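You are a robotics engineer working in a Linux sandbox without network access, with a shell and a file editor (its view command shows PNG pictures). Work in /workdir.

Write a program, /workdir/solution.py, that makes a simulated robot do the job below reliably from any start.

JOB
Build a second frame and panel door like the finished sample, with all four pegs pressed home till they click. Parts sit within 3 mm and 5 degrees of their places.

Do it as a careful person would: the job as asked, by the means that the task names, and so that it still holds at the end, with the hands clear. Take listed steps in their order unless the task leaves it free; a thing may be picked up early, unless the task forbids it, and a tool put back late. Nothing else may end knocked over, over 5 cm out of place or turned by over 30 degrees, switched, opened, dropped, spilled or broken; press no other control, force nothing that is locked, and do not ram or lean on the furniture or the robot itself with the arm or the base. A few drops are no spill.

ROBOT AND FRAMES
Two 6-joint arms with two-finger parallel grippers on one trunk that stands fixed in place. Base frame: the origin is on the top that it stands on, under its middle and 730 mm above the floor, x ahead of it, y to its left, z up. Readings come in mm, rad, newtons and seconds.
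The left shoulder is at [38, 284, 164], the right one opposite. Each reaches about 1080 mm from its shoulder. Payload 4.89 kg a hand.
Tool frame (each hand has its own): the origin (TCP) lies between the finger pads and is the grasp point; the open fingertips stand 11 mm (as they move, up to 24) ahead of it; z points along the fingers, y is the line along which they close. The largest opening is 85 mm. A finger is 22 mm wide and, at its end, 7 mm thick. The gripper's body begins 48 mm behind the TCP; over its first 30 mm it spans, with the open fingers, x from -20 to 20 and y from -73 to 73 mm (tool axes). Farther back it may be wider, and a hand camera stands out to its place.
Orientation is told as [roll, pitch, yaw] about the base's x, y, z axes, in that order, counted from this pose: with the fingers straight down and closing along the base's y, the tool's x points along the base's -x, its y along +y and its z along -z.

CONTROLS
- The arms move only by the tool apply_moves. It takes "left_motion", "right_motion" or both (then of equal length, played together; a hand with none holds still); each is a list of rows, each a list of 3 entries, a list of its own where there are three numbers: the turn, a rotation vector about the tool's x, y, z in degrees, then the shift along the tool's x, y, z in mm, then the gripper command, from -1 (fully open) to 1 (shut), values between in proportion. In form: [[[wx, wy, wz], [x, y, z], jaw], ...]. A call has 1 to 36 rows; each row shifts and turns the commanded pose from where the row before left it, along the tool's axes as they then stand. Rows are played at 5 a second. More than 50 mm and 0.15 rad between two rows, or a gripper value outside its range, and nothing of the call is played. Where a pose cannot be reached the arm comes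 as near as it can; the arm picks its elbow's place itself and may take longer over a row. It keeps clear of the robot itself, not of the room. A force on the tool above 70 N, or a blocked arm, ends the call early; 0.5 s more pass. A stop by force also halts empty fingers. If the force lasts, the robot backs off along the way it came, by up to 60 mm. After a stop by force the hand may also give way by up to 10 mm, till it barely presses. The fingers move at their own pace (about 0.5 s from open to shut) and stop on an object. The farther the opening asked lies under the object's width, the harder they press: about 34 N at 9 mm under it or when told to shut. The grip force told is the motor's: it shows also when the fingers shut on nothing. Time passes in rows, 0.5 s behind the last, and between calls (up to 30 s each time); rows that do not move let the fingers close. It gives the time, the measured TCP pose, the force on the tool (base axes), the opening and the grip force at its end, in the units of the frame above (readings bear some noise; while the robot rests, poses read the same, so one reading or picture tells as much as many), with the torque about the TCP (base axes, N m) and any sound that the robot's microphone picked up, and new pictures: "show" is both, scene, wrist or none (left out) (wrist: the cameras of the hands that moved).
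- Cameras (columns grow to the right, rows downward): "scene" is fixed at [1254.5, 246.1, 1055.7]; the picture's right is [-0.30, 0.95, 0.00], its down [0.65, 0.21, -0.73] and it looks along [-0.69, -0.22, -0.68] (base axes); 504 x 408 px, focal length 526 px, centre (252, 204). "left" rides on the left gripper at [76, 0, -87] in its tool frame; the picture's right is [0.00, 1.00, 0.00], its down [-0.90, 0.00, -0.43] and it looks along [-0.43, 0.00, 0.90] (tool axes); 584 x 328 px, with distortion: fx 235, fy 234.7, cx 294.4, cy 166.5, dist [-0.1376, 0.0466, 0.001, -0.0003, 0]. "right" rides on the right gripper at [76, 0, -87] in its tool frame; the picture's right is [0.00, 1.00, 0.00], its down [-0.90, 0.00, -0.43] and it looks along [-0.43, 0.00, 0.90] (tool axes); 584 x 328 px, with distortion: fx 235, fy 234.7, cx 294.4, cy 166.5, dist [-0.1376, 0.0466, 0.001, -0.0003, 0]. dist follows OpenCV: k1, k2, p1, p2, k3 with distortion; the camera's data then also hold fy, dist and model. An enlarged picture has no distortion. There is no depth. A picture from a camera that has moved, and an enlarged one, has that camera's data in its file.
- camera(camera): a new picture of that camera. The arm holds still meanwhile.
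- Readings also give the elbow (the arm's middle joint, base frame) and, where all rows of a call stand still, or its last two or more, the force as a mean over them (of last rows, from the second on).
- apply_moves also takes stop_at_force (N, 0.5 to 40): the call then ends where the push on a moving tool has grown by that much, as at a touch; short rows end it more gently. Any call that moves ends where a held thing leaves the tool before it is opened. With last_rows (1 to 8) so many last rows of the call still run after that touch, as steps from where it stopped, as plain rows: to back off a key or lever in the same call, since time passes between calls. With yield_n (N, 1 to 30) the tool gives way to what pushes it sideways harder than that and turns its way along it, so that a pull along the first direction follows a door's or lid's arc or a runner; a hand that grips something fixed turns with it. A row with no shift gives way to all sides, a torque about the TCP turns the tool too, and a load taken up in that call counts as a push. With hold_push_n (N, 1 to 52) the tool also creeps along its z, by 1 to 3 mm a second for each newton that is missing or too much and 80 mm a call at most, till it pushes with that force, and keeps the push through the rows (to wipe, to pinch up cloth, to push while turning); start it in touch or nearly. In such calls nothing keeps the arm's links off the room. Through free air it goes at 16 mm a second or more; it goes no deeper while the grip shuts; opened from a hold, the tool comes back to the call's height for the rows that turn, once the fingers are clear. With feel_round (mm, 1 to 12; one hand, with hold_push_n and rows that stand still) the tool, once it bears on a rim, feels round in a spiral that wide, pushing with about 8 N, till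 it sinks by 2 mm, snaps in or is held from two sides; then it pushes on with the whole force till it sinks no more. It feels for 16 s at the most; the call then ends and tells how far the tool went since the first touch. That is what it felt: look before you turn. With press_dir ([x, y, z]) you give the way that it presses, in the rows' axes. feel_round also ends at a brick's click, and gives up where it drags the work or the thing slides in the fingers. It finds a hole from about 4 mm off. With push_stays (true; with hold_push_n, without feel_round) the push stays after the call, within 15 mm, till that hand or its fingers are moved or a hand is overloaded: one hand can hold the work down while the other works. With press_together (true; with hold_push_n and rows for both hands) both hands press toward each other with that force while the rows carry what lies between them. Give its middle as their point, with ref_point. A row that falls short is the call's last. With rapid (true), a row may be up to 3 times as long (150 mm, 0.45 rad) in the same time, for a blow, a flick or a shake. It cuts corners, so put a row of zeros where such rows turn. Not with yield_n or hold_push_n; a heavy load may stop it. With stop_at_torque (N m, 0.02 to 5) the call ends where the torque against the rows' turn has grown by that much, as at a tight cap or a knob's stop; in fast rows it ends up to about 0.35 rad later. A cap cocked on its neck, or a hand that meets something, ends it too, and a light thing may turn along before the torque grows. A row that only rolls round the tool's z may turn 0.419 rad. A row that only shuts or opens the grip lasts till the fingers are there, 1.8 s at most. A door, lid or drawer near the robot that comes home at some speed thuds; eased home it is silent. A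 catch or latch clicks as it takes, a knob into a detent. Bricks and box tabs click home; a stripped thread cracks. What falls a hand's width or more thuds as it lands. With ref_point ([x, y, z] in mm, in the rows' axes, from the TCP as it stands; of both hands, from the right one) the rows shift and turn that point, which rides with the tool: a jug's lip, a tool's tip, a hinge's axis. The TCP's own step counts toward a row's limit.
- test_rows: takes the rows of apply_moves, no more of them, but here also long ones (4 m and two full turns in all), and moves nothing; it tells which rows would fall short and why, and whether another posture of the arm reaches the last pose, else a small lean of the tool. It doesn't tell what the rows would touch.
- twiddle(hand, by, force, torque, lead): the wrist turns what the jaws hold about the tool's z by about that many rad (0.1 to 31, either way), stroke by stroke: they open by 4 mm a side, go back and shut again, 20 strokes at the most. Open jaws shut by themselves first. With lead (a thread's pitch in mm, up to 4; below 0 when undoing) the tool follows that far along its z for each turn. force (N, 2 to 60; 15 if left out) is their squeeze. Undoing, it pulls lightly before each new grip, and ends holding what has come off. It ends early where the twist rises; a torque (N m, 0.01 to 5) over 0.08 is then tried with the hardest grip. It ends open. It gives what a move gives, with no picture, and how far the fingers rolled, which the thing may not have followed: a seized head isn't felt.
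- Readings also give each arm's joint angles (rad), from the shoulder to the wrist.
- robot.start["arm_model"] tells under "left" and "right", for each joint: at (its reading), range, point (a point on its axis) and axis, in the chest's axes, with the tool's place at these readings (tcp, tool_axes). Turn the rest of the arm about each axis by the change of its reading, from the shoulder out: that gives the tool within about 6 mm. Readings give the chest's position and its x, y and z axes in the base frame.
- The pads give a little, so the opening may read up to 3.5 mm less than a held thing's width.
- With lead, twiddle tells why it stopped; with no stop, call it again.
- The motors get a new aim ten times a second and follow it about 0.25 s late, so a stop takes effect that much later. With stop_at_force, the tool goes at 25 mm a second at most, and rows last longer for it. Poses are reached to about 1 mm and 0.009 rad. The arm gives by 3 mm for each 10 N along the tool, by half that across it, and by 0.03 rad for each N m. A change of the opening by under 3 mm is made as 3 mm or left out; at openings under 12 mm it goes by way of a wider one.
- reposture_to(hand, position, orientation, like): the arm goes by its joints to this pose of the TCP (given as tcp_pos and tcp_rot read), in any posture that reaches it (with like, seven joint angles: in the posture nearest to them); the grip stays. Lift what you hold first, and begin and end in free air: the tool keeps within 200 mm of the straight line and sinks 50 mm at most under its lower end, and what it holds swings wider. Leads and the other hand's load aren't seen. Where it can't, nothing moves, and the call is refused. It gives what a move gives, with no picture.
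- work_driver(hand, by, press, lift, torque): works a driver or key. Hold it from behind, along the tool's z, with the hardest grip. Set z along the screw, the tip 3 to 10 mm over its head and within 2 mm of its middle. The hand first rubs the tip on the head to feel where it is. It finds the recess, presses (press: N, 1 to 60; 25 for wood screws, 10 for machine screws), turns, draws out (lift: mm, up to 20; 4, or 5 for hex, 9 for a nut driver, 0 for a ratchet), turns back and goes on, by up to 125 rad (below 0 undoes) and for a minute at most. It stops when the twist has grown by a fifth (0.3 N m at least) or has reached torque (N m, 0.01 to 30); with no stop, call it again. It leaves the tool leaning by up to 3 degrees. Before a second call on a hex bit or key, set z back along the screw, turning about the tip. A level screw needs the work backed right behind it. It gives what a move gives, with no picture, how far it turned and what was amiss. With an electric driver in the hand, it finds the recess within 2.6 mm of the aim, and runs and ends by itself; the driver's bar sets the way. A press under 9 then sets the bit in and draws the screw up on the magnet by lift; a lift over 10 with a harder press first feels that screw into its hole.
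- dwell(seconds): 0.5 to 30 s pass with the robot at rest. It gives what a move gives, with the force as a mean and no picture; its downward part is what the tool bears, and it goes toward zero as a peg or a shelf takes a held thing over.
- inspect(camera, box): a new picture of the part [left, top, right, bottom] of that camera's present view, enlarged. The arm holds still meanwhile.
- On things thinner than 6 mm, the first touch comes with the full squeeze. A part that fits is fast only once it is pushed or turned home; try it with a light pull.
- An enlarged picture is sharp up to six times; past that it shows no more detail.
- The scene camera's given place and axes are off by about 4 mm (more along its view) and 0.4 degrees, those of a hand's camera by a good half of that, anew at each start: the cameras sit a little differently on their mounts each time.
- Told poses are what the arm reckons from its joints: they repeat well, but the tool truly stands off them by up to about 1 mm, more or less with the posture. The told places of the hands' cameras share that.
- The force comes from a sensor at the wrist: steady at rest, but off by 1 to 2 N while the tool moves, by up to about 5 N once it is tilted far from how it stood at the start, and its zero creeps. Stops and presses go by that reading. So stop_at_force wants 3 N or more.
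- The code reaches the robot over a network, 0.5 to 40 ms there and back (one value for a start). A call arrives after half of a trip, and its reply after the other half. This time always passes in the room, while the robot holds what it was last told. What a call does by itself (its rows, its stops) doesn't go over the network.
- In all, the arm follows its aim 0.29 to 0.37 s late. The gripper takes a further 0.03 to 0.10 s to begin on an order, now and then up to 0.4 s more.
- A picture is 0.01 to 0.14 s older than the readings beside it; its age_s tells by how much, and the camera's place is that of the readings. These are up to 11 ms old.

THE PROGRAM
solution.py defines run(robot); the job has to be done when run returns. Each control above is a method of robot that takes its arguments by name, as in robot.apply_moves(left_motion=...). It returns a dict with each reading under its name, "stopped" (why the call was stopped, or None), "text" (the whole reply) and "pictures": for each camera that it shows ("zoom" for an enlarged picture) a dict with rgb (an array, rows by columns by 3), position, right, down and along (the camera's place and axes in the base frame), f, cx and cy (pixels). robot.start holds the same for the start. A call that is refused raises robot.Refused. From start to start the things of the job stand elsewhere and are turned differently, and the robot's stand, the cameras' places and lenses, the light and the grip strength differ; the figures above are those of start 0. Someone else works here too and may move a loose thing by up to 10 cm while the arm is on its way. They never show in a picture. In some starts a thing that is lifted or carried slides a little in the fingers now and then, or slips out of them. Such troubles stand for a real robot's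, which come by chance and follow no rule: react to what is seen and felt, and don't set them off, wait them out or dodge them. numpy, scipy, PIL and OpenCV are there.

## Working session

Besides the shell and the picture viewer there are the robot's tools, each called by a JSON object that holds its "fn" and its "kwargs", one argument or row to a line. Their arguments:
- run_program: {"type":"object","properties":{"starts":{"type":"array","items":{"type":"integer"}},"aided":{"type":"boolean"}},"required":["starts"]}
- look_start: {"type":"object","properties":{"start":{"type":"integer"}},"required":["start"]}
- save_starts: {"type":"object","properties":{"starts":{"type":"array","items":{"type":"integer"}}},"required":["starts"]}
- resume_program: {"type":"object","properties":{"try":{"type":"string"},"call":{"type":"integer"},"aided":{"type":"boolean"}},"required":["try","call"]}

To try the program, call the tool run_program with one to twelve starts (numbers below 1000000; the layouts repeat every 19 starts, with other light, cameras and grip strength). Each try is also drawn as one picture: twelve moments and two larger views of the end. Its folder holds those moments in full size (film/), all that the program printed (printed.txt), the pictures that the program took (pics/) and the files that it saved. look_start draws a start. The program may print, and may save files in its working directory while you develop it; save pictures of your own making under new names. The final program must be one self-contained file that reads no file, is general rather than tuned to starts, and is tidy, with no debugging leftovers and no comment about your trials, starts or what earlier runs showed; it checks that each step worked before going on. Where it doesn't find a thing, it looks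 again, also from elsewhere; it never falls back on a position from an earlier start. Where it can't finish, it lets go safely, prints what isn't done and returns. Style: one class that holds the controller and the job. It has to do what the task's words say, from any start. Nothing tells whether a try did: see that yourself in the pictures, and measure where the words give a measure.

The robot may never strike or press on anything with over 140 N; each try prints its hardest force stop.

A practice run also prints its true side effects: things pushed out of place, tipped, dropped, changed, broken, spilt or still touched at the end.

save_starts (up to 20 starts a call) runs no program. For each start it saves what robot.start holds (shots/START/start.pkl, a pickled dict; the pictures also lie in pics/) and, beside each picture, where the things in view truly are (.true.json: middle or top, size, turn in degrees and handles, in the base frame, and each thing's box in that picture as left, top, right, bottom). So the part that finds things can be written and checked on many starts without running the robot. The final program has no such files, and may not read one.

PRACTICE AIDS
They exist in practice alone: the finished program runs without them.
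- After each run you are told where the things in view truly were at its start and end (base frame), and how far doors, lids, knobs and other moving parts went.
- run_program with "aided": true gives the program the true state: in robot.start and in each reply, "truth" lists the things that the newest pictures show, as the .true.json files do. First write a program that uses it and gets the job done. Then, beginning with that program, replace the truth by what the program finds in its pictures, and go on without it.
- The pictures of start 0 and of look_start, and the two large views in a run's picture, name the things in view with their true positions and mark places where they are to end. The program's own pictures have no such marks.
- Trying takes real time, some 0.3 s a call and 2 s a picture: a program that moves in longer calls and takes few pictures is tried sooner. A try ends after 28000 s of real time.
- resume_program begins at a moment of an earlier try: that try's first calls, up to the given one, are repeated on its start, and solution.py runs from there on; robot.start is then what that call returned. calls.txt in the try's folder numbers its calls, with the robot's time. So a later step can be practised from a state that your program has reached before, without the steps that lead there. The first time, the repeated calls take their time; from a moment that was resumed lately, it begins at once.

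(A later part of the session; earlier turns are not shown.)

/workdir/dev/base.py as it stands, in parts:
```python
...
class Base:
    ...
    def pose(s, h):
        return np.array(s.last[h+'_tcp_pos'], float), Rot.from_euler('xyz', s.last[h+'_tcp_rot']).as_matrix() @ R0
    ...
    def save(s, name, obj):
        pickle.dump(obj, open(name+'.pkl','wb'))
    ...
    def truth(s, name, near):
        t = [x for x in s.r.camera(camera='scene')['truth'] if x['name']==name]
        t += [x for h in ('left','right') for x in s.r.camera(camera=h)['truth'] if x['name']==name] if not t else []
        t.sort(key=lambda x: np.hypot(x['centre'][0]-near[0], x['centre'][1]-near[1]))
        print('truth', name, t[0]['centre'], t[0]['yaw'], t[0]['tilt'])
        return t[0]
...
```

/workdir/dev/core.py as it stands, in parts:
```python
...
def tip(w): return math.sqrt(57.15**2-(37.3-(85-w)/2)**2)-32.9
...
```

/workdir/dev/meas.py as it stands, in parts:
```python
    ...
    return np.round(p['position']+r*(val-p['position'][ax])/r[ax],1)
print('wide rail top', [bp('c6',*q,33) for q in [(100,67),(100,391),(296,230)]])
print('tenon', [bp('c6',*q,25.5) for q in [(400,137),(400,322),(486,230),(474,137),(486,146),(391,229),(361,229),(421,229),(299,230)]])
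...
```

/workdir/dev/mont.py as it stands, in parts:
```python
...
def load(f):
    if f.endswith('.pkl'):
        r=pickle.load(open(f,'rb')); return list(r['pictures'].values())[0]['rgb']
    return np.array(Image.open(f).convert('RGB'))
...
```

{"fn": "run_program", "kwargs": {
  "starts": [11],
  "aided": true
}}

```text
start 11: the program ran to its end; ended at 218 s after 198 calls; force stops 1, the hardest at 70 N; side effects: pressed on window with the arm or base; picture: runs/009_start11/film.png
truly, at the start (base frame, mm): door stile middle [348.0, 498.0, 22.0], turned -90.0 degrees; narrow door rail middle [402.0, -172.0, 22.0], turned 90.0 degrees; wide door rail middle [480.0, -172.0, 22.0], turned 90.0 degrees; wide door rail middle [324.0, -172.0, 22.0], turned -90.0 degrees; raised panel middle [491.0, 361.0, 22.0], turned 97.0 degrees; raised panel middle [223.0, 280.0, 22.0], turned 93.0 degrees; dark peg middle [255.0, -228.0, 15.0], turned 169.0 degrees; dark peg middle [194.0, -262.0, 15.0], turned -115.0 degrees; dark peg middle [270.0, -156.0, 15.0], turned -160.0 degrees; dark peg middle [150.0, -139.0, 5.0], turned 146.0 degrees; door stile middle [411.0, 113.0, 22.0], turned -127.0 degrees; panel door parts board middle [360.0, 0.0, 8.0], turned 90.0 degrees
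truly, at the end (base frame, mm): door stile middle [355.0, 190.0, 42.0], turned -94.0 degrees; narrow door rail middle [349.0, 85.0, 22.0], turned 90.0 degrees; wide door rail middle [463.0, 94.0, 22.0], turned 89.0 degrees; wide door rail middle [231.0, 101.0, 22.0], turned -92.0 degrees; raised panel middle [407.0, 166.0, 22.0], turned 89.0 degrees; raised panel middle [216.0, 281.0, 22.0], turned 89.0 degrees; dark peg middle [255.0, -228.0, 15.0], turned 169.0 degrees; dark peg middle [194.0, -262.0, 15.0], turned -115.0 degrees; dark peg middle [270.0, -156.0, 15.0], turned -160.0 degrees; dark peg middle [150.0, -139.0, 5.0], turned 146.0 degrees; door stile middle [350.0, -17.0, 22.0], turned 90.0 degrees; panel door parts board middle [360.0, 0.0, 8.0], turned 90.0 degrees; finished sample door middle [348.0, -408.0, 29.0], turned 90.0 degrees; split spindle middle [236.0, 585.0, 82.0], turned 90.0 degrees; split spindle middle [184.0, 585.0, 82.0], turned -170.0 degrees
r: 6']
grip 0 44.8 40.1 [-0.5, 0.5, 1.1]
stile to [348.  175.   48.5] at [348.9 187.9  48.7] [ 0.2 -0.3 -1.7] F [0.1, 0.6, -0.6] op 44.8 ['hardest press of base, trunk or arm so far: 187 N', 'stops so far: 6', "stopped in row 16 (left hand): the force on the tool changed by as much as was asked; the commanded pose now lies on the row's line, as far along as t"]
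grip 49 49.7 0.0 [-0.1, 0.9, -0.5]
None to [348.9 187.9 118.7] at [348.4 187.9 118.6] [ 0.2 -0.  -0. ] F [-0.1, 0.3, -0.5] op 49.7 ['hardest press of base, trunk or arm so far: 187 N', 'stops so far: 6']
truth stile [350.0, 189.0, 42.0] -92.0 3
None to [348 215 100] at [347.6 214.9  99.8] [-0.   0.1  0.2] F [0.5, -0.3, 0.1] op 0.0 ['hardest press of base, trunk or arm so far: 187 N', 'stops so far: 6']
None to [348 215  38] at [348.8 214.6  77.3] [-0.   0.2  0.2] F [1.0, 0.4, 3.8] op 5.9 ['hardest press of base, trunk or arm so far: 187 N', 'stops so far: 7, the hardest at 70 N', 'stopped in row 2 (left hand): the force on the tool passed its limit at 70 N (the readings are from after the stop); the commanded pose is now the mea']
push to [348 190  38] at [349.  213.6  76.8] [ 0.2  0.  -0.1] F [0.8, 0.0, 1.5] op 0.0 ['hardest press of base, trunk or arm so far: 187 N', 'stops so far: 7, the hardest at 70 N', "stopped in row 9 (left hand): the force on the tool changed by as much as was asked; the commanded pose now lies on the row's line, as far along as th"]
None to [349.  223.6  76.8] at [347.4 224.8  75.5] [-0.1 -0.   0.1] F [0.6, -0.1, -0.4] op 0.0 ['hardest press of base, trunk or arm so far: 187 N', 'stops so far: 7, the hardest at 70 N']
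None to [348 200 250] at [347.3 201.6 249.1] [ 0.2 -0.1  0.3] F [0.4, 0.6, -1.4] op 0.0 ['hardest press of base, trunk or arm so far: 187 N', 'stops so far: 7, the hardest at 70 N']
[('door sti', [355.0, 190.0, 42.0], -94.0, 3), ('narrow d', [349.0, 85.0, 22.0], 90.0, 0), ('wide doo', [463.0, 94.0, 22.0], 89.0, 0), ('wide doo', [231.0, 101.0, 22.0], -92.0, 0), ('raised p', [407.0, 166.0, 22.0], 89.0, 0), ('raised p', [216.0, 281.0, 22.0], 89.0, 0), ('dark peg', [255.0, -228.0, 15.0], 169.0, 86), ('dark peg', [194.0, -262.0, 15.0], -115.0, 86), ('dark peg', [270.0, -156.0, 15.0], -160.0, 86), ('dark peg', [150.0, -139.0, 5.0], 146.0, 86), ('door sti', [350.0, -17.0, 22.0], 90.0, 0), ('panel do', [360.0, 0.0, 8.0], 90.0, 0), ('finished', [348.0, -408.0, 29.0], 90.0, 0), ('split sp', [236.0, 585.0, 82.0], 90.0, 0), ('split sp', [184.0, 585.0, 82.0], -170.0, 0)]
```

```bash
cd /workdir; grep -v '^None.*\[.stops so far: [0-9]*.\]$' runs/009_start11/printed.txt | sed "s/stopped in row \([0-9]*\) (left hand): the force on the tool changed.*/STOP\1/; s/'stops so far: [0-9]*'//; s/hardest press of base, trunk or arm so far/HP/" | cut -c1-210 | head -64
```

```text
touch to [350 400  25] at [349.3 399.9  34.6] [-0.2  0.  -0.1] F [0.4, 0.0, 0.6] op 0.0 ["STOP10
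truth stile [411.0, 113.0, 22.0] -127.0 0
truth stile [411.0, 113.0, 22.0] -127.0 0
grip 0 44.8 39.5 [-1.2, -0.2, 3.9]
down to [348 -12  37] at [349.1 -12.1  39.2] [0.2 0.1 0.3] F [-0.1, 0.2, -1.5] op 44.8 ["STOP8
grip 55 55.3 0.1 [0.1, 0.3, 0.3]
grip 0 45.2 39.9 [0.1, 0.4, -0.3]
fence to [348 -22  40] at [347.8 -19.1  40.4] [ 0.2  0.1 -0.3] F [0.2, 1.5, -0.4] op 44.8 ["STOP10
grip 55 55.3 0.1 [0.3, 0.4, -0.3]
truth stile [350.0, -18.0, 22.0] 90.0 0
truth wide [324.0, -172.0, 22.0] -90.0 0
truth wide [324.0, -172.0, 22.0] -90.0 0
grip 0 44.8 40.2 [0.1, 0.6, -0.1]
down to [234.5 106.   34. ] at [234.  105.6  37.3] [ 0.  -0.1  0.1] F [0.6, 0.1, -0.8] op 44.8 ["STOP8
grip 55 55.3 0.0 [0.3, -0.3, 0.1]
grip 0 44.8 40.0 [-0.2, -0.1, 0.4]
rail to [234.5  68.   37. ] at [234.  100.8  37. ] [ 0.2  0.1 -0.2] F [-1.3, 2.0, 1.7] op 44.8 ["STOP7
grip 57 57.2 0.0 [-0.6, 0.1, 0.1]
truth wide [234.0, 101.0, 22.0] -90.0 0
truth narrow [402.0, -172.0, 22.0] 90.0 0
truth narrow [402.0, -172.0, 22.0] 90.0 0
grip 0 39.6 39.7 [-1.2, 0.9, 3.0]
down to [348 106  34] at [347.8 106.1  39.1] [-0.4  0.2  0.1] F [0.2, 0.1, 0.7] op 39.6 ["STOP7
grip 50 49.7 0.0 [0.4, 0.2, 0.4]
grip 0 40.0 39.1 [0.2, -0.3, 0.0]
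rail to [348  68  37] at [347.4  93.5  37.2] [0.3 0.1 0.1] F [-0.3, 1.7, -0.2] op 40.0 ["STOP12
grip 52 52.4 0.0 [-0.2, 0.2, -0.1]
truth narrow [348.0, 93.0, 22.0] 90.0 0
truth wide [480.0, -172.0, 22.0] 90.0 0
truth wide [480.0, -172.0, 22.0] 90.0 0
grip 0 44.8 39.0 [0.0, -0.1, 0.2]
down to [461.5 106.   34. ] at [461.7 105.9  38.4] [-0.2  0.1 -0.1] F [0.2, -0.4, 0.7] op 44.8 ["STOP8
grip 55 54.7 0.0 [0.2, -0.2, 0.4]
grip 0 44.8 39.5 [-0.5, 0.1, 2.1]
rail to [461.5  68.   37. ] at [461.3  92.5  37.2] [-0.1  0.1 -0.2] F [0.0, 1.8, 0.7] op 44.8 ["STOP13
grip 57 57.2 0.0 [0.6, 0.9, 0.3]
truth wide [461.0, 93.0, 22.0] 90.0 0
truth raised [491.0, 361.0, 22.0] 97.0 0
truth raised [491.0, 361.0, 22.0] 97.0 0
grip 0 50.0 39.5 [-0.6, 0.3, 0.8]
down to [404.8 252.   44. ] at [404.8 251.6  47. ] [-0.1 -0.2  0.3] F [-0.1, 0.4, 1.0] op 50.0 ["STOP8
grip 59 59.2 0.0 [-0.4, 0.0, 0.5]
grip 0 50.0 38.8 [-0.3, 0.3, 1.5]
panel to [404.8  68.   47. ] at [403.7 168.2  46.9] [ 0.2  0.3 -0.1] F [-0.8, 1.8, 0.8] op 50.0 ["STOP24
grip 54 54.4 0.0 [0.2, 0.7, 0.2]
truth raised [404.0, 167.0, 22.0] 90.0 0
truth raised [223.0, 280.0, 22.0] 93.0 0
None to [223. 280. 110.] at [267.4 260.8 108.4] [-0.1 -0.  -1.2] F [-0.1, 0.2, 0.3] op 63.2 ['the left forearm leant on something, up to 189 N', 'HP: 187 N', , 'stopped in row 6 (left hand): the arm was blocked
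None to [223. 280.  65.] at [263.5 266.2  91.5] [-0.1  0.4 -0.1] F [0.3, 0.6, 0.0] op 63.2 ['the left forearm leant on something, up to 82 N', 'HP: 187 N', , 'stopped in row 2 (left hand): the arm was blocked (
truth raised [223.0, 280.0, 22.0] 93.0 0
None to [223. 280. 110.] at [265.2 268.4  94.6] [-0.3  0.7 -1.1] F [-0.2, -0.2, 0.3] op 63.2 ['the left forearm leant on something, up to 89 N', 'HP: 187 N', , 'stopped in row 2 (left hand): the arm was blocked
None to [223. 280.  65.] at [260.4 270.8  82.7] [-0.1  0.6 -0.1] F [-0.1, 0.4, -0.2] op 63.2 ['the left forearm leant on something, up to 84 N', 'HP: 187 N', , 'stopped in row 2 (left hand): the arm was blocked
None to [223. 280.  47.] at [248.2 272.6  59.4] [-0.1  0.5 -0.1] F [0.2, 0.0, 0.2] op 63.2 ["left hand out of reach, approached as far as the arm can: row 6 (row 6: the arm would meet the robot's body; short by
grip 0 0.0 29.4 [-0.4, 0.1, -0.1]
None to [223. 280.  82.] at [252.2 272.   65.5] [-0.   0.4 -0.1] F [-0.3, 0.3, 0.2] op 0.0 ['the left forearm leant on something, up to 53 N', 'HP: 187 N', , 'stopped in row 3 (left hand): the arm was blocked (
None to [291.2 252.   82. ] at [291.6 251.9  81.5] [0.1 0.1 0.2] F [0.1, 0.6, -0.3] op 0.0 ['HP: 187 N', ]
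None to [291.2 252.   55. ] at [291.4 252.3  55. ] [0.1 0.  0.2] F [0.2, 0.0, 0.4] op 0.0 ['HP: 187 N', ]
down to [291.2 252.   44. ] at [291.  252.3  43.9] [0.1 0.  0.2] F [0.0, 0.5, 0.4] op 0.0 ['HP: 187 N', ]
grip 59 58.9 0.0 [-0.1, 0.5, 0.5]
None to [291.2 252.   47. ] at [291.1 252.3  46.9] [0.1 0.  0.2] F [0.1, 0.2, -0.8] op 58.9 ['HP: 187 N', ]
grip 0 0.0 29.6 [-0.2, 0.4, -0.4]
panel to [291.2  68.   47. ] at [291.2  68.   46.5] [0.1 0.  0.2] F [0.6, 0.1, -0.3] op 0.0 ['HP: 187 N', ]
grip 54 54.0 0.0 [0.1, 0.2, -0.4]
None to [291.2  68.  117. ] at [291.6  67.9 117. ] [0.  0.  0.2] F [-0.4, 0.1, -0.5] op 54.0 ['HP: 187 N', ]
```

View /workdir/runs/009_start11/film.png

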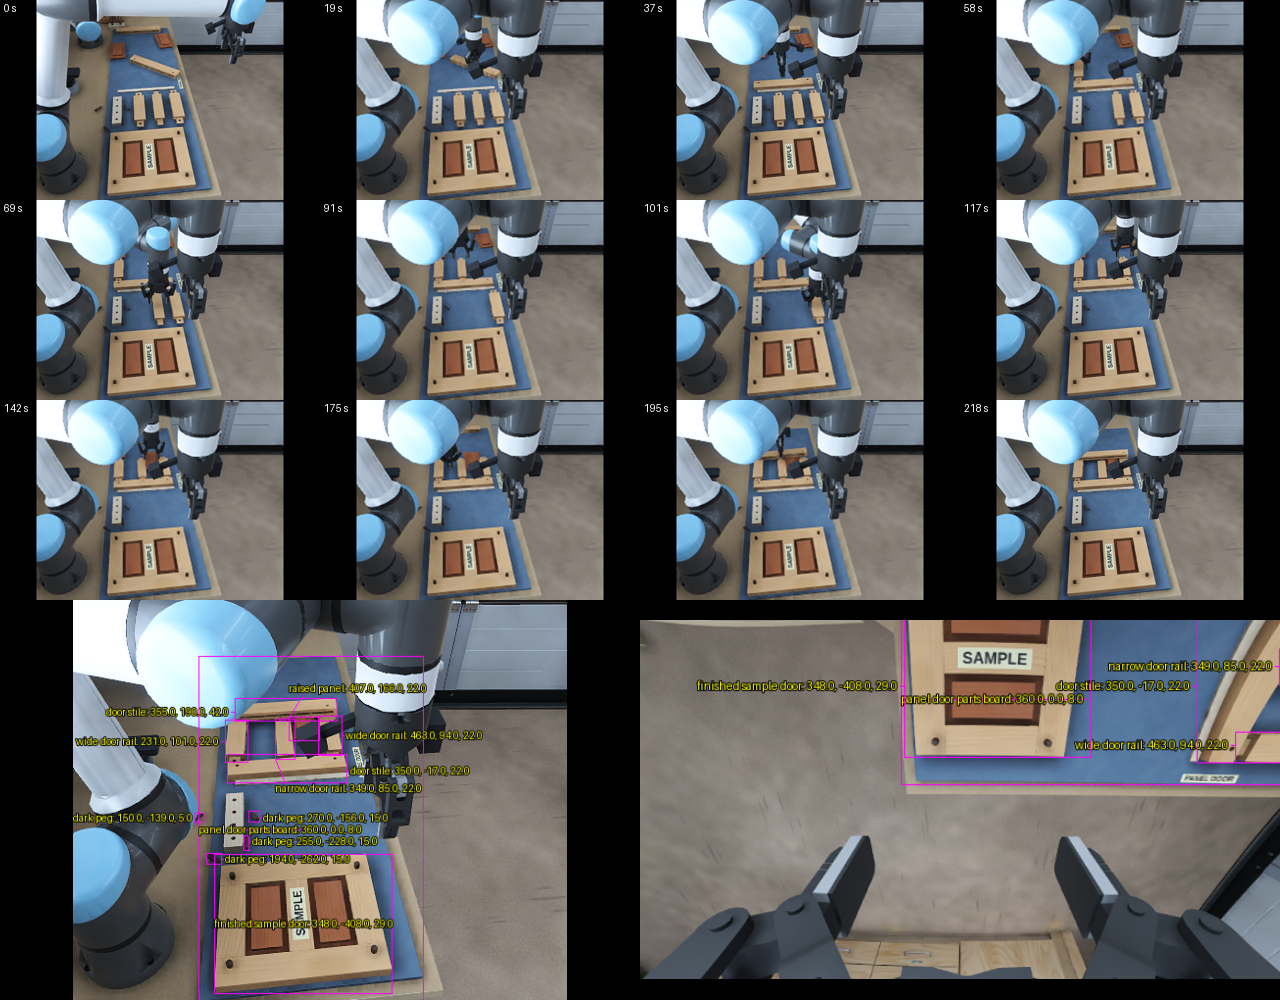

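```bash
cd /workdir; cat > dev/col.py <<'EOF'
import pickle,numpy as np,cv2
T=pickle.load(open('dev/data/truth.pkl','rb'))
def samp(p,P):
    d=np.array(P,float)-p['position'];w=d@p['along']
    u=int(p['f']*(d@p['right'])/w+p['cx']);v=int(p['f']*(d@p['down'])/w+p['cy'])
    if 3<u<580 and 3<v<320: return p['rgb'][v-1:v+2,u-1:u+2].reshape(-1,3).mean(0)
for i in range(19):
    D=pickle.load(open(f'dev/data/s{i}.pkl','rb'))
    out=''
    for name,dz in (('stile',11),('rail',11),('raised',11),('dark',2),('peg block',9),('table',0),('board',0)):
        c=[]
        for d in D:
            p=d['pic']
            if name=='table': L=[(150,y,0) for y in range(-200,250,40)]
            elif name=='board':
                im=p['rgb'].reshape(-1,3).astype(float); c.append(np.median(im[im[:,2]>im[:,0]*1.15],0)); continue
            else: L=[np.array(t['centre'])+[0,0,dz] for t in T[i] if name in t['name'] and t['name']!='top rail']
            c+=[x for x in (samp(p,P) for P in L) if x is not None]
        c=np.array(c); m=np.median(c,0)
        out+=' %s R%3d(%3d-%3d) %.2f %.2f |'%(name[:3],m[0],c[:,0].min(),c[:,0].max(),m[1]/m[0],m[2]/m[0]) if name in('stile','dark') else ' %s R%3d %.2f %.2f |'%(name[:3],m[0],m[1]/m[0],m[2]/m[0])
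    print('%2d'%i,out)
EOF
python3 dev/col.py; d=dev/data; python3 - <<'EOF'
import pickle,numpy as np
from PIL import Image
D=pickle.load(open('/workdir/dev/data/s9.pkl','rb'))
Image.fromarray(np.vstack([np.hstack([D[r*2]['pic']['rgb'],D[r*2+1]['pic']['rgb']]) for r in range(4)])).save('/workdir/dev/m.png')
EOF
```

```text
 0  sti R180(172-222) 0.81 0.60 | rai R217 0.85 0.68 | rai R137 0.58 0.42 | dar R 59( 34- 92) 0.84 0.87 | peg R218 0.94 0.89 | tab R156 0.87 0.71 | boa R 83 1.28 1.66 |
 1  sti R172(139-185) 0.82 0.61 | rai R190 0.86 0.66 | rai R120 0.58 0.40 | dar R 40( 33- 72) 0.89 0.89 | peg R196 0.97 0.90 | tab R141 0.87 0.70 | boa R 65 1.31 1.69 |
 2  sti R172(145-194) 0.87 0.71 | rai R189 0.88 0.72 | rai R134 0.64 0.47 | dar R 53( 38-104) 0.97 1.01 | peg R186 1.00 0.95 | tab R137 0.92 0.78 | boa R 66 1.37 1.87 |
 3  sti R173(169-212) 0.79 0.53 | rai R201 0.90 0.69 | rai R143 0.63 0.41 | dar R 69( 38-106) 0.86 0.83 | peg R192 1.00 0.91 | tab R150 0.92 0.72 | boa R 82 1.32 1.64 |
 4  sti R222(208-254) 0.84 0.67 | rai R226 0.87 0.71 | rai R172 0.66 0.54 | dar R 68( 46- 94) 0.91 0.87 | peg R211 0.94 0.89 | tab R164 0.88 0.73 | boa R 94 1.30 1.68 |
 5  sti R198(174-232) 0.83 0.59 | rai R215 0.85 0.61 | rai R163 0.62 0.41 | dar R 87( 64-116) 0.79 0.67 | peg R218 0.93 0.81 | tab R159 0.78 0.57 | boa R 93 1.23 1.47 |
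 6  sti R192(169-204) 0.78 0.55 | rai R206 0.81 0.60 | rai R136 0.54 0.36 | dar R 55( 42- 77) 0.82 0.79 | peg R200 0.94 0.83 | tab R154 0.82 0.61 | boa R 77 1.18 1.43 |
 7  sti R212(163-246) 0.83 0.62 | rai R245 0.84 0.64 | rai R158 0.63 0.42 | dar R 64( 37-104) 0.84 0.76 | peg R232 0.92 0.80 | tab R176 0.86 0.68 | boa R 94 1.24 1.48 |
 8  sti R225(188-255) 0.88 0.69 | rai R254 0.97 0.77 | rai R171 0.66 0.47 | dar R100( 83-116) 0.85 0.76 | peg R254 1.00 1.00 | tab R210 0.90 0.73 | boa R105 1.28 1.58 |
 9  sti R213(177-222) 0.86 0.68 | rai R214 0.86 0.67 | rai R159 0.63 0.46 | dar R 56( 35-219) 0.92 0.96 | peg R219 0.96 0.89 | tab R188 0.91 0.77 | boa R 89 1.26 1.57 |
10  sti R197(164-243) 0.84 0.61 | rai R243 0.83 0.62 | rai R160 0.63 0.41 | dar R 87( 52-114) 0.80 0.69 | peg R231 0.91 0.79 | tab R171 0.86 0.66 | boa R 88 1.23 1.46 |
11  sti R171( 51-217) 0.85 0.65 | rai R170 0.85 0.66 | rai R127 0.64 0.47 | dar R 31( 23- 65) 1.15 1.35 | peg R162 0.96 0.87 | tab R126 0.89 0.72 | boa R 65 1.36 1.82 |
12  sti R157(133-182) 0.83 0.60 | rai R177 0.85 0.62 | rai R112 0.60 0.42 | dar R 43( 36- 53) 0.89 0.88 | peg R176 0.96 0.87 | tab R119 0.88 0.69 | boa R 63 1.33 1.67 |
13  sti R214(181-237) 0.90 0.73 | rai R218 0.89 0.71 | rai R154 0.61 0.42 | dar R 64( 35- 92) 0.92 0.93 | peg R225 1.00 0.95 | tab R193 0.93 0.79 | boa R 93 1.29 1.62 |
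14  sti R183(157-200) 0.81 0.58 | rai R194 0.82 0.61 | rai R135 0.59 0.41 | dar R 68( 61- 92) 0.80 0.71 | peg R196 0.93 0.83 | tab R143 0.86 0.66 | boa R 75 1.27 1.61 |
15  sti R158(112-187) 0.85 0.64 | rai R191 0.84 0.62 | rai R 99 0.61 0.43 | dar R 59( 38- 82) 0.87 0.84 | peg R183 0.93 0.83 | tab R122 0.89 0.71 | boa R 60 1.29 1.65 |
16  sti R200(139-217) 0.85 0.67 | rai R202 0.84 0.67 | rai R129 0.60 0.46 | dar R 73( 40-207) 0.87 0.87 | peg R203 0.94 0.88 | tab R164 0.88 0.74 | boa R 79 1.30 1.66 |
17  sti R178(158-204) 0.82 0.60 | rai R189 0.81 0.60 | rai R153 0.57 0.38 | dar R 66( 41-113) 0.80 0.76 | peg R181 0.95 0.86 | tab R153 0.83 0.63 | boa R 74 1.20 1.50 |
18  sti R171(116-190) 0.83 0.59 | rai R183 0.83 0.60 | rai R106 0.58 0.38 | dar R 58( 41- 90) 0.86 0.83 | peg R161 0.93 0.80 | tab R111 0.85 0.67 | boa R 57 1.29 1.62 |
```

View /workdir/dev/m.png

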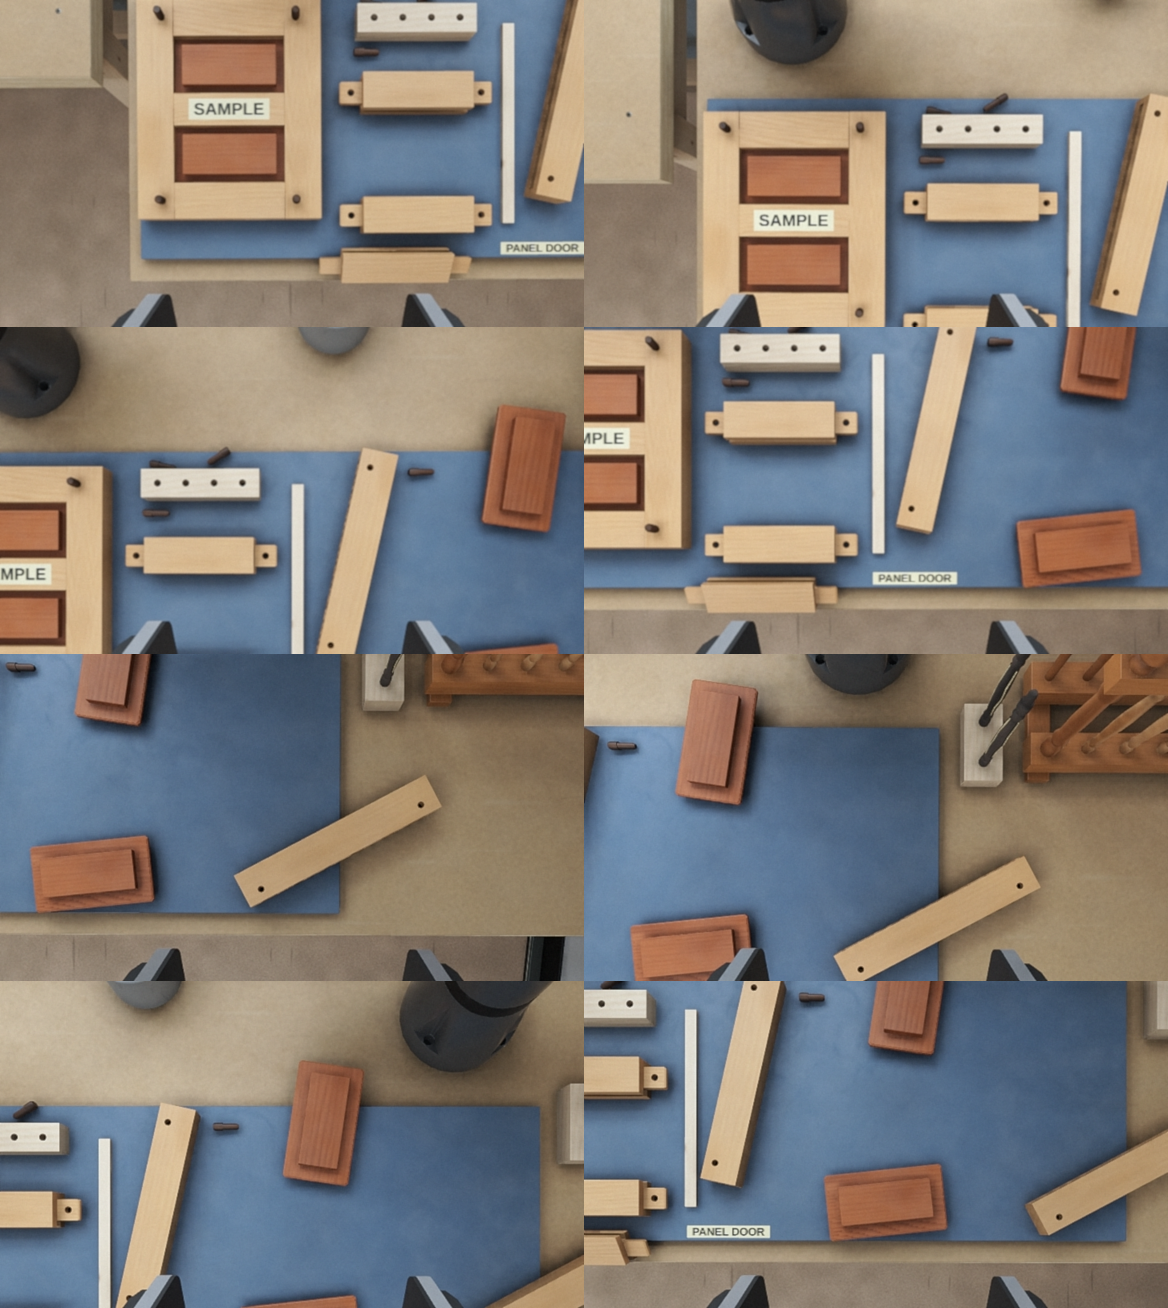

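```bash
cd /workdir; mkdir -p src; cat > src/00_head.py <<'EOF'
"""Builds a frame and panel door from loose parts, against the fence of the parts board.

Lengths are in mm, angles in degrees and forces in N, in the robot's base frame.
A part's own frame has x along its length, y across it (a single groove faces +y) and z up.
"""
import itertools
import math
from types import SimpleNamespace

import cv2
import numpy as np
from scipy.spatial.transform import Rotation

HANDS = ("left", "right")
UP = np.array([0.0, 0.0, 1.0])

BOARD_TOP = 11.0
PART_MID = 22.0
PART_TOP = 33.0

# Each kind is a union of boxes about its middle (the first is what the jaws take), with holes
# (x, y, z of the rim), its colour, and the height of its middle when it lies on the board.
KINDS = {
    "stile": dict(boxes=[(272, 45, 22)], holes=[(-113.5, 8.5, 11), (113.5, 8.5, 11)], tint="pine", mid=PART_MID),
    "wide rail": dict(boxes=[(138, 45, 22), (194, 27, 6)], holes=[(-83, 0, 3), (83, 0, 3)], tint="pine", mid=PART_MID),
    "narrow rail": dict(boxes=[(138, 40, 22), (194, 22, 6)], holes=[], tint="pine", mid=PART_MID),
    "panel": dict(boxes=[(117, 50, 22), (152, 85, 6)], holes=[], tint="red", mid=PART_MID),
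    "sample": dict(boxes=[(272, 228, 22)], holes=[], tint="pine", mid=PART_MID),
    "block": dict(boxes=[(150, 36, 18)], holes=[(x, 0, 9) for x in (-54, -18, 18, 54)], tint="white", mid=20.0),
    "fence": dict(boxes=[(250, 15, 5)], holes=[], tint="white", mid=13.5),
    "peg": dict(boxes=[(33, 10, 10)], holes=[], tint="dark", mid=15.5),
}
HOLE_RADIUS = 4.3
# The peg's radius along its x, from the head to the tip.
PEG_PROFILE = [(-16.5, 4.0), (-14.8, 5.0), (-4.5, 5.0), (-4.49, 4.0), (13.3, 4.0), (16.5, 2.4)]


class DoorBuilder:
EOF
cat > src/10_geom.py <<'EOF'
    # ------------------------------------------------------------------ geometry

    @staticmethod
    def turned(yaw, pitch=0.0):
        """The rotation by pitch about y, then by yaw about z."""
        cy, sy = math.cos(math.radians(yaw)), math.sin(math.radians(yaw))
        cp, sp = math.cos(math.radians(pitch)), math.sin(math.radians(pitch))
        return np.array([[cy * cp, -sy, cy * sp], [sy * cp, cy, sy * sp], [-sp, 0.0, cp]])

    @staticmethod
    def wrap(angle, period=360.0):
        return (angle + period / 2) % period - period / 2

    @staticmethod
    def unit(vectors):
        return vectors / np.maximum(np.linalg.norm(vectors, axis=-1, keepdims=True), 1e-9)

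    @staticmethod
    def heading(part):
        return math.degrees(math.atan2(part.rot[1, 0], part.rot[0, 0]))

    def part_at(self, kind, xy, yaw):
        """A part of this kind lying flat on the board."""
        pos = np.array([xy[0], xy[1], KINDS[kind]["mid"]], float)
        return SimpleNamespace(kind=kind, pos=pos, rot=self.turned(yaw), support=0.0)

    @staticmethod
    def copy(part):
        return SimpleNamespace(kind=part.kind, pos=part.pos.copy(), rot=part.rot.copy(), support=part.support)

    @staticmethod
    def boxes(parts):
        """(middle, axes, half sizes) of every box of these parts."""
        return [(p.pos, p.rot, np.array(size) / 2) for p in parts for size in KINDS[p.kind]["boxes"]]

    @staticmethod
    def corners(box):
        middle, rot, half = box
        return middle + (np.array(list(itertools.product((-1, 1), repeat=3))) * half) @ rot.T

    @staticmethod
    def distance(points, boxes):
        """How far each point is from the nearest box; below zero inside one."""
        nearest = np.full(points.shape[:-1], 1e3)
        for middle, rot, half in boxes:
            beyond = np.abs((points - middle) @ rot) - half
            gap = np.linalg.norm(np.maximum(beyond, 0), axis=-1) + np.minimum(beyond.max(-1), 0)
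            nearest = np.minimum(nearest, gap)
        return nearest

    @staticmethod
    def hidden(points, eye, boxes):
        """Which points a box hides from the eye."""
        covered = np.zeros(len(points), bool)
        for middle, rot, half in boxes:
            start = (eye - middle) @ rot
            ray = (points - eye) @ rot
            ray[np.abs(ray) < 1e-9] = 1e-9
            a, b = (-half - start) / ray, (half - start) / ray
            enter, leave = np.minimum(a, b).max(1), np.maximum(a, b).min(1)
            covered |= (enter < leave) & (enter < 1) & (leave > 0)
        return covered

    @staticmethod
    def fingertip(opening):
        """How far the fingertips stand ahead of the TCP at this opening."""
        return math.sqrt(57.15 ** 2 - (opening / 2 - 5.2) ** 2) - 33.0

    def finger_boxes(self, pos, rot, opening):
        """The two finger pads of a hand at this pose."""
        half = np.array([11.0, 4.0, 19.0])
        return [(pos + rot @ [0, side * (opening / 2 + 4), self.fingertip(opening) - 19], rot, half)
                for side in (-1, 1)]

EOF
cat > src/20_vision.py <<'EOF'
    # ------------------------------------------------------------------ pictures

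    def make_view(self, hand, picture, pos, rot, opening):
        """Wraps an enlarged picture: colour balanced on the blue board, with the fingers masked."""
        rgb = cv2.GaussianBlur(picture["rgb"].astype(np.float32), (0, 0), 0.8)
        log = np.log(rgb + 6)
        blue = log[..., 2] - log[..., 0] > 0.2
        if blue.mean() > 0.08:
            r, g, b = np.median(log[blue][::7], axis=0)
            self.balance[hand] = np.array([g - r - 0.24, 0.0, g - b + 0.22], np.float32)
        told = np.array([picture["right"], picture["down"], picture["along"]], float)
        view = SimpleNamespace(hand=hand, rgb=rgb, log=log + self.balance[hand], f=picture["f"],
                               centre=np.array([picture["cx"], picture["cy"]]) - 0.5,
                               told_eye=np.array(picture["position"], float),
                               told_axes=Rotation.from_matrix(told).as_matrix())
        self.remount(view)
        view.clear = np.ones(rgb.shape[:2], np.uint8)
        links = [(pos + rot @ [0, side * (opening / 2 + 17), self.fingertip(opening) - 52], rot, np.array([13, 17, 17]))
                 for side in (-1, 1)]
        for middle, axes, half in self.finger_boxes(pos, rot, opening) + links:
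            self.fill(view.clear, view, (middle, axes, half + 2.5), 0)
        return view

    def remount(self, view):
        """Applies the measured error of the camera's mount to the place that the robot told."""
        shift, turn = np.split(self.mount[view.hand], 2)
        view.eye = view.told_eye + shift @ view.told_axes
        view.axes = Rotation.from_rotvec(turn).as_matrix().T @ view.told_axes

    @staticmethod
    def project(view, points):
        local = (points - view.eye) @ view.axes.T
        return view.f * local[..., :2] / np.maximum(local[..., 2:], 1.0) + view.centre

    def rays(self, view, pixels):
        flat = (pixels - view.centre) / view.f
        return self.unit(np.concatenate([flat, np.ones_like(flat[..., :1])], -1) @ view.axes)

    def on_plane(self, view, pixels, height):
        ray = self.rays(view, np.asarray(pixels, float))
        return view.eye + ray * (height - view.eye[2]) / ray[..., 2:]

    @staticmethod
    def sample(image, pixels):
        pixels = np.atleast_2d(pixels).astype(np.float32)
        if pixels.ndim == 2:
            return cv2.remap(image, pixels[None], None, cv2.INTER_LINEAR)[0]
        return cv2.remap(image, pixels, None, cv2.INTER_LINEAR)

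    def fill(self, image, view, box, value):
        outline = np.clip(self.project(view, self.corners(box)), -5000, 5000)
        cv2.fillConvexPoly(image, cv2.convexHull(np.round(outline).astype(np.int32)), value)

    @staticmethod
    def tinted(log, tint):
        """Where log colours have this tint, and a level that is higher inside such a thing than round it."""
        red, warm = log[..., 0] - log[..., 1], log[..., 0] - log[..., 2]
        if tint == "red":
            return red > 0.31, 1.5 * red
        if tint == "white":
            return (warm > -0.15) & (warm < 0.29), log[..., 2]
        return (warm > 0.14) & (red < 0.33), log[..., 0]

    # ------------------------------------------------------------------ finding parts

    def outline_maps(self, views, tint, height, middle, reach, cell):
        """Seen from above at this height: where a tint lies, and the inward flow over its edges."""
        xs, ys = (np.arange(m - r, m + r + cell / 2, cell) for m, r in zip(middle, reach))
        grid = np.stack(np.broadcast_arrays(xs[None], ys[:, None], height), -1)
        total = np.zeros((3,) + grid.shape[:2], np.float32)
        count = np.zeros(grid.shape[:2], np.float32)
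        for view in views:
            pixels = self.project(view, grid)
            seen = cv2.erode(self.sample(view.clear, pixels), np.ones((5, 5), np.uint8)).astype(np.float32)
            inside, level = self.tinted(self.sample(view.log, pixels), tint)
            slope = np.array(np.gradient(cv2.GaussianBlur(level, (0, 0), 0.9)))
            slope /= np.maximum(np.hypot(*slope), 0.07)
            total += seen * np.concatenate([slope, inside[None]])
            count += seen
        total /= np.maximum(count, 1)
        flow = -(np.gradient(total[0], axis=0) + np.gradient(total[1], axis=1))
        return cv2.GaussianBlur(flow, (0, 0), 0.7), total[2]

    def candidates(self, views, kind, middle, reach, most):
        """The best places for a flat part of this kind, by how well its outline and colour match."""
        cell, spec = 2.0, KINDS[kind]
        shapes = spec["boxes"][-1:] if kind == "panel" else spec["boxes"]
        flow, inside = self.outline_maps(views, spec["tint"], spec["mid"] + shapes[0][2] / 2, middle, reach, cell)
        sizes = [(round(length / cell), round(width / cell)) for length, width, _ in shapes]
        perimeter = 2 * (sizes[-1][0] + sizes[0][1])
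        centre = (np.array(flow.shape[::-1]) - 1) / 2
        found = []
        for yaw in range(0, 180, 2):
            warp = cv2.getRotationMatrix2D(centre, yaw, 1.0)
            span = np.abs(warp[:, :2]) @ centre
            warp[:, 2] += span - centre
            canvas = tuple(int(2 * s) + 1 for s in span)
            turned = cv2.warpAffine(flow, warp, canvas)
            score = sum(cv2.boxFilter(turned, -1, size, normalize=False) for size in sizes)
            if len(sizes) == 2:
                score -= cv2.boxFilter(turned, -1, (sizes[0][0], sizes[1][1]), normalize=False)
            filled = cv2.boxFilter(cv2.warpAffine(inside, warp, canvas), -1, sizes[0])
            score *= np.minimum(filled / (0.6 if kind == "sample" else 0.9), 1) ** 2 / perimeter
            for _ in range(most):
                _, best, _, spot = cv2.minMaxLoc(score)
                xy = middle + ((np.array(spot) - 0.5 * (1 - np.array(sizes[0]) % 2) - span) @ warp[:, :2]) * cell
                found.append((best, xy, yaw))
                cv2.circle(score, spot, 12, 0.0, -1)
        kept = []
        for best, xy, yaw in sorted(found, key=lambda entry: -entry[0]):
            if best > 0.2 and len(kept) < most and all(np.linalg.norm(xy - p.pos[:2]) > 24 for p in kept):
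                kept.append(self.part_at(kind, xy, yaw))
        return kept

    def edge_table(self, kind):
        """Points along the edges of a kind, with their direction and the two faces that meet there."""
        if kind not in self.edge_tables:
            rows, axes = [], np.eye(3)
            for size in KINDS[kind]["boxes"]:
                for i, j, k in ((0, 1, 2), (1, 0, 2)):
                    for a, b in itertools.product((-1, 1), repeat=2):
                        base = (a * axes[j] + b * axes[k]) * size / 2
                        for t in np.linspace(3 - size[i] / 2, size[i] / 2 - 3, int(min(size[i] / 2.5, 30))):
                            rows.append((base + t * axes[i], axes[i], a * axes[j], b * axes[k], size))
            for hole in KINDS[kind]["holes"]:
                for angle in range(0, 360, 30):
                    ring = self.turned(angle)
                    rows.append((hole + HOLE_RADIUS * ring[:, 0], ring[:, 1], UP, UP, (99, 99, 99)))
            self.edge_tables[kind] = [np.array(column, float) for column in zip(*rows)]
        return self.edge_tables[kind]

    def outline(self, part, view):
        """Points on the edges that a part shows in this view: place, direction and the way out of the part."""
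        eye = (view.eye - part.pos) @ part.rot
        if part.kind == "peg":
            points, along, outward = self.peg_outline(eye)
        else:
            points, along, first, second, size = self.edge_table(part.kind)
            sight = eye - points
            scale = view.f / np.sum(sight ** 2, 1)
            wide_first = np.sum(first * sight, 1) * np.sum(np.abs(second) * size, 1) * scale
            wide_second = np.sum(second * sight, 1) * np.sum(np.abs(first) * size, 1) * scale
            outward = first + second
            merged = (np.minimum(wide_first, wide_second) > 0) & (np.minimum(wide_first, wide_second) < 4)
            own = [(np.zeros(3), np.eye(3), np.array(box) / 2) for box in KINDS[part.kind]["boxes"]]
            keep = ~merged & ~self.hidden(points + 0.05 * outward, eye, own)
            points, along, outward = points[keep], along[keep], outward[keep]
        return part.pos + points @ part.rot.T, along @ part.rot.T, outward @ part.rot.T

    def edge_hits(self, part, view, others, reach):
        """Looks across each visible edge for the step in colour nearest to it, up to reach mm away.

        Gives the model's points, the normals of the planes of sight through the steps, each point's
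        distance from its plane, and how clear each step is.
        """
        points, along, outward = self.outline(part, view)
        pixels = self.project(view, points)
        keep = self.sample(view.clear, pixels) > 0 if len(points) else np.zeros(0, bool)
        keep &= np.all((pixels > 4) & (pixels < np.array(view.clear.shape[::-1]) - 5), axis=1)
        near = [p for p in others if p is not part and np.linalg.norm(p.pos - part.pos) < 350]
        keep &= ~self.hidden(points + 1.0 * outward * [1, 1, 0.2], view.eye, self.boxes(near))
        if keep.sum() < 4:
            return np.zeros((0, 3)), np.zeros((0, 3)), np.zeros(0), np.zeros(0)
        points, along, pixels = points[keep], along[keep], pixels[keep]
        tangent = self.unit(self.project(view, points + along) - pixels)
        across = tangent[:, ::-1] * [1, -1]
        width = max(reach * view.f / np.median((points - view.eye) @ view.axes[2]), 2.0)
        steps = np.arange(-math.ceil(width) - 2, math.ceil(width) + 3)
        line = pixels[:, None] + steps[None, :, None] * across[:, None]
        profile = sum(self.sample(view.rgb, line + t * tangent[:, None]) for t in (-1.5, 0, 1.5)) / 3
        level = profile.mean(axis=(1, 2))[:, None] + 25
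        slope = np.linalg.norm(profile[:, 2:] - profile[:, :-2], axis=2) / level
        before, here, after = slope[:, :-2], slope[:, 1:-1], slope[:, 2:]
        merit = np.sqrt(here) * ((here >= before) & (here > after)) * np.exp(-0.7 * (steps[2:-2] / width) ** 2)
        pick = np.arange(len(points)), merit.argmax(1)
        bend = np.minimum(before[pick] - 2 * here[pick] + after[pick], -1e-6)
        offset = steps[2:-2][pick[1]] + np.clip(0.5 * (before[pick] - after[pick]) / bend, -0.5, 0.5)
        normals = self.unit(np.cross(self.rays(view, pixels + offset[:, None] * across), along))
        clear = np.clip((here[pick] - 0.03) / 0.07, 0, 1) * (merit[pick] > 0)
        return points, normals, np.sum(normals * (points - view.eye), 1), clear

    def fit(self, parts, views, others=(), reaches=(5, 3, 2, 1.2, 1.2), tilt=False, hand=None):
        """Moves the parts (and, if a hand is named, its camera's mount) till their edges match the views."""
        scene = list(parts) + list(others)
        size = 6 * len(parts) + 6
        for reach in reaches:
            system, pull = np.zeros((size, size)), np.zeros(size)
            for n, part in enumerate(parts):
                own = np.r_[6 * n:6 * n + 6, size - 6:size]
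                agree = shown = 0.0
                for view in views:
                    points, normals, gaps, clear = self.edge_hits(part, view, scene, reach)
                    weight = clear / (1 + (gaps / (0.35 * reach)) ** 2) ** 2
                    slopes = np.hstack([normals, np.cross(points - part.pos, normals), -normals @ view.axes.T,
                                        -np.cross(points - view.eye, normals) @ view.axes.T])
                    system[np.ix_(own, own)] += slopes.T @ (slopes * weight[:, None])
                    pull[own] -= slopes.T @ (gaps * weight)
                    grain = np.linalg.norm(part.pos - view.eye) / view.f
                    agree += np.sum(clear * (np.abs(gaps) < max(0.6, 1.3 * grain)))
                    shown += len(gaps)
                part.support = agree / max(shown, 25)
                stiff, off = self.lying_prior(part, tilt)
                system[own[:6], own[:6]] += stiff
                pull[own[:6]] -= stiff * off
            loose = np.array([0.3] * 3 + [1e5] * 3) if hand else np.full(6, 1e14)
            system[-6:, -6:] += np.diag(loose)
            if hand:
                pull[-6:] -= loose * self.mount[hand]
            step = np.linalg.solve(system, pull).reshape(-1, 6)
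            for part, change in zip(parts, step):
                part.pos = part.pos + change[:3]
                part.rot = Rotation.from_rotvec(change[3:]).as_matrix() @ part.rot
            if hand:
                self.mount[hand] = self.mount[hand] + step[-1]
                for view in views:
                    self.remount(view)
        return parts[0]

    @staticmethod
    def lying_prior(part, tilt):
        """How firmly each of a part's six freedoms is drawn toward lying flat, and how far off it is."""
        lean = np.cross(UP, part.rot[:, 2])
        off = np.array([0, 0, part.pos[2] - KINDS[part.kind]["mid"], lean[0], lean[1], 0])
        if part.kind == "peg":
            return np.array([0.1, 0.1, 0.5, 60, 60, 10]), np.zeros(6)
        if tilt:
            return np.array([0.1, 0.1, 0.3, 150, 150, 100]), off * 0.2
        return np.array([0.1, 0.1, 5.0, 1e8, 1e8, 100]), off

    def peg_outline(self, eye):
        """A peg's outline in its own frame, seen from this eye."""
        axis = np.array([1.0, 0.0, 0.0])
        side = self.unit(np.cross(axis, eye))
        front = np.cross(side, axis)
        stations, radii = np.array(PEG_PROFILE).T
        rows = []
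        for x in np.r_[np.linspace(-14, -6, 7), np.linspace(-1.5, 12.5, 10), 14.2, 15.4]:
            radius = np.interp(x, stations, radii)
            for way in (side, -side):
                rows.append((x * axis + radius * way, axis - 0.5 * way * (x > 13.3), way))
        for x, radius in (PEG_PROFILE[0], PEG_PROFILE[-1]):
            back = -front if (eye[0] - x) * x > 0 else front
            for angle in np.linspace(-0.7, 0.7, 7):
                spoke = -back * math.cos(angle) + side * math.sin(angle)
                spoke = spoke if (eye[0] - x) * x < 0 else -back * -math.cos(angle) + side * math.sin(angle)
                rows.append((x * axis + radius * spoke, np.cross(axis, spoke), np.sign(x) * axis))
        points, along, outward = (np.array(column) for column in zip(*rows))
        return points, self.unit(along), outward

    def settle(self, guess, views, others):
        """The pose of a part near this guess: flat if that explains the views, else tilted."""
        flats = [self.copy(guess)]
        if guess.kind == "stile":
            flats.append(self.copy(guess))
            flats[1].rot = self.turned(180) @ guess.rot
        for part in flats:
            self.fit([part], views, others)
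        best = max(flats, key=lambda part: part.support)
        if best.support < 0.8 and guess.kind in ("stile", "wide rail", "narrow rail", "panel"):
            tilts = []
            for roll, pitch in ((0, 0), (18, 0), (-18, 0), (0, 7), (0, -7)):
                for flat in flats:
                    part = self.copy(flat)
                    part.rot = flat.rot @ Rotation.from_euler("xy", [roll, pitch], degrees=True).as_matrix()
                    tilts.append(self.fit([part], views, others, (7, 6, 5, 4, 3, 2, 1.5, 1.2, 1.2), tilt=True))
            leaning = max(tilts, key=lambda part: part.support)
            if leaning.support > best.support + 0.06 and leaning.pos[2] > 8:
                return leaning
        return best

    def overlaps(self, part, others):
        """Whether a good share of this part lies where one of the others is."""
        length, width, _ = KINDS[part.kind]["boxes"][0]
        spots = np.array([[x * length, y * width, 0] for x in np.linspace(-0.45, 0.45, 9) for y in (-0.3, 0, 0.3)])
        return np.mean(self.distance(part.pos + spots @ part.rot.T, self.boxes(others)) < 0) > 0.3

    def find(self, views, kinds, wanted, middle, reach, known):
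        """The best supported parts of these look-alike kinds that do not lie where a known thing is."""
        found = []
        for guess in self.candidates(views, kinds[0], middle, reach, wanted + 5):
            if not self.overlaps(guess, known):
                fits = [self.settle(self.part_at(kind, guess.pos, self.heading(guess)), views, known) for kind in kinds]
                found.append(max(fits, key=lambda part: part.support))
                if sum(part.support > 0.7 for part in found) >= wanted:
                    break
        kept = []
        for part in sorted(found, key=lambda part: -part.support):
            if part.support > 0.5 and len(kept) < wanted and not self.overlaps(part, list(known) + kept):
                kept.append(part)
        return kept

EOF
cat > dev/off.py <<'EOF'
import pickle,numpy as np,cv2,glob,time,sys
from PIL import Image
ns={}
exec(compile(''.join(open(f).read() for f in sorted(glob.glob('/workdir/src/*.py'))),'all','exec'),ns)
DB=ns['DoorBuilder']; KINDS=ns['KINDS']
def blank():
    b=DB.__new__(DB); b.balance={h:np.zeros(3,np.float32) for h in ('left','right')}; b.mount={h:np.zeros(6) for h in ('left','right')}; b.edge_tables={}
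    return b
def draw(b,view,parts,sc=1):
    im=cv2.resize(np.clip(view.rgb,0,255).astype(np.uint8),None,fx=sc,fy=sc,interpolation=cv2.INTER_CUBIC)
    for p in parts:
        P,N,g,c=b.edge_hits(p,view,parts,1.5)
        grain=np.linalg.norm(p.pos-view.eye)/view.f
        for q,gg,cc in zip(b.project(view,P),g,c):
            col=(0,255,0) if cc>.5 and abs(gg)<max(.6,1.3*grain) else (255,0,255)
            cv2.circle(im,tuple(int(round(x)) for x in (q+.5)*sc-.5),1,col,-1)
    m=cv2.resize(view.clear,None,fx=sc,fy=sc)==0; im[m]=im[m]//2+np.array([60,0,0],np.uint8)
    return im
def mont(ims,cols,name='/workdir/dev/m.png'):
    H=max(i.shape[0] for i in ims);W=max(i.shape[1] for i in ims); rows=-(-len(ims)//cols)
    M=np.zeros((rows*H,cols*W,3),np.uint8)
    for k,i in enumerate(ims): M[k//cols*H:k//cols*H+i.shape[0],k%cols*W:k%cols*W+i.shape[1]]=i
    Image.fromarray(M).save(name)
NAME={'stile':'stile','wide rail':'wide','narrow rail':'narrow','panel':'raised','sample':'sample','block':'peg block','peg':'dark peg'}
def survey(i):
    b=blank(); D=pickle.load(open(f'/workdir/dev/data/s{i}.pkl','rb'))
    return b,[b.make_view(d['hand'],d['pic'],*d['pose'],85) for d in D]
EOF
cat > dev/t1.py <<'EOF'
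import sys; sys.path.insert(0,'/workdir/dev')
from off import *
T=pickle.load(open('/workdir/dev/data/truth.pkl','rb'))
for i in [int(a) for a in sys.argv[1:]]:
    b,V=survey(i); t0=time.time(); known=[]
    for kinds,n in ((['sample'],1),(['block'],1),(['stile'],2),(['wide rail','narrow rail'],3),(['panel'],2),(['fence'],1)):
        known+=b.find(V,kinds,n,np.array([350.,0]),(290,760),known)
    out=[]
    for p in known:
        if p.kind=='fence': out.append('fence %s %.1f s%.2f'%(p.pos.round(1),b.heading(p),p.support)); continue
        t=min((t for t in T[i] if NAME[p.kind] in t['name']),key=lambda t:np.linalg.norm(t['centre']-p.pos))
        e=p.pos-t['centre']; dy=b.wrap(b.heading(p)-t['yaw']-(90 if p.kind=='stile' else 0)*-1,360 if p.kind=='stile' else 180)
        tl=np.degrees(np.arccos(min(1,p.rot[2,2])))
        out.append('%s e%.0f y%.0f %ss%.2f'%(p.kind[:3],np.hypot(*e[:2]),dy,'T%.0f/%d '%(tl,t['tilt']) if tl>.5 or t['tilt'] else '',p.support))
    print(i,len(known),'%.0fs'%(time.time()-t0),' | '.join(out))
mont([draw(b,v,known,1) for v in V],2)
EOF
python3 dev/t1.py 0 4 9
```

```text
0 10 9s sam e1 y90 s0.95 | blo e3 y-0 s1.00 | sti e4 y0 s0.93 | sti e3 y0 T6/0 s0.77 | wid e2 y-0 s0.97 | wid e2 y-0 s0.96 | nar e2 y-0 s0.95 | pan e3 y-0 s0.79 | pan e3 y-0 s0.79 | fence [ 365.2 -147.6   14.4] -0.2 s0.77
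4 10 9s sam e3 y90 s0.88 | blo e1 y0 s0.94 | sti e4 y0 T9/9 s1.00 | sti e1 y0 s0.91 | wid e0 y-0 s0.92 | wid e1 y0 s0.89 | nar e1 y0 T1/0 s0.87 | pan e3 y-0 s0.88 | pan e2 y0 T8/7 s0.80 | fence [ 555.3 -466.    13.5] 90.6 s0.55
9 10 9s sam e5 y-90 s0.99 | blo e5 y-0 s0.85 | sti e3 y-0 s0.93 | sti e3 y-0 s0.85 | nar e3 y-0 T19/25 s0.97 | wid e4 y-0 s0.93 | wid e3 y0 s0.89 | pan e3 y-0 T2/0 s0.90 | pan e3 y-0 s0.67 | fence [362.2 -48.8  14.4] -0.1 s0.72
```

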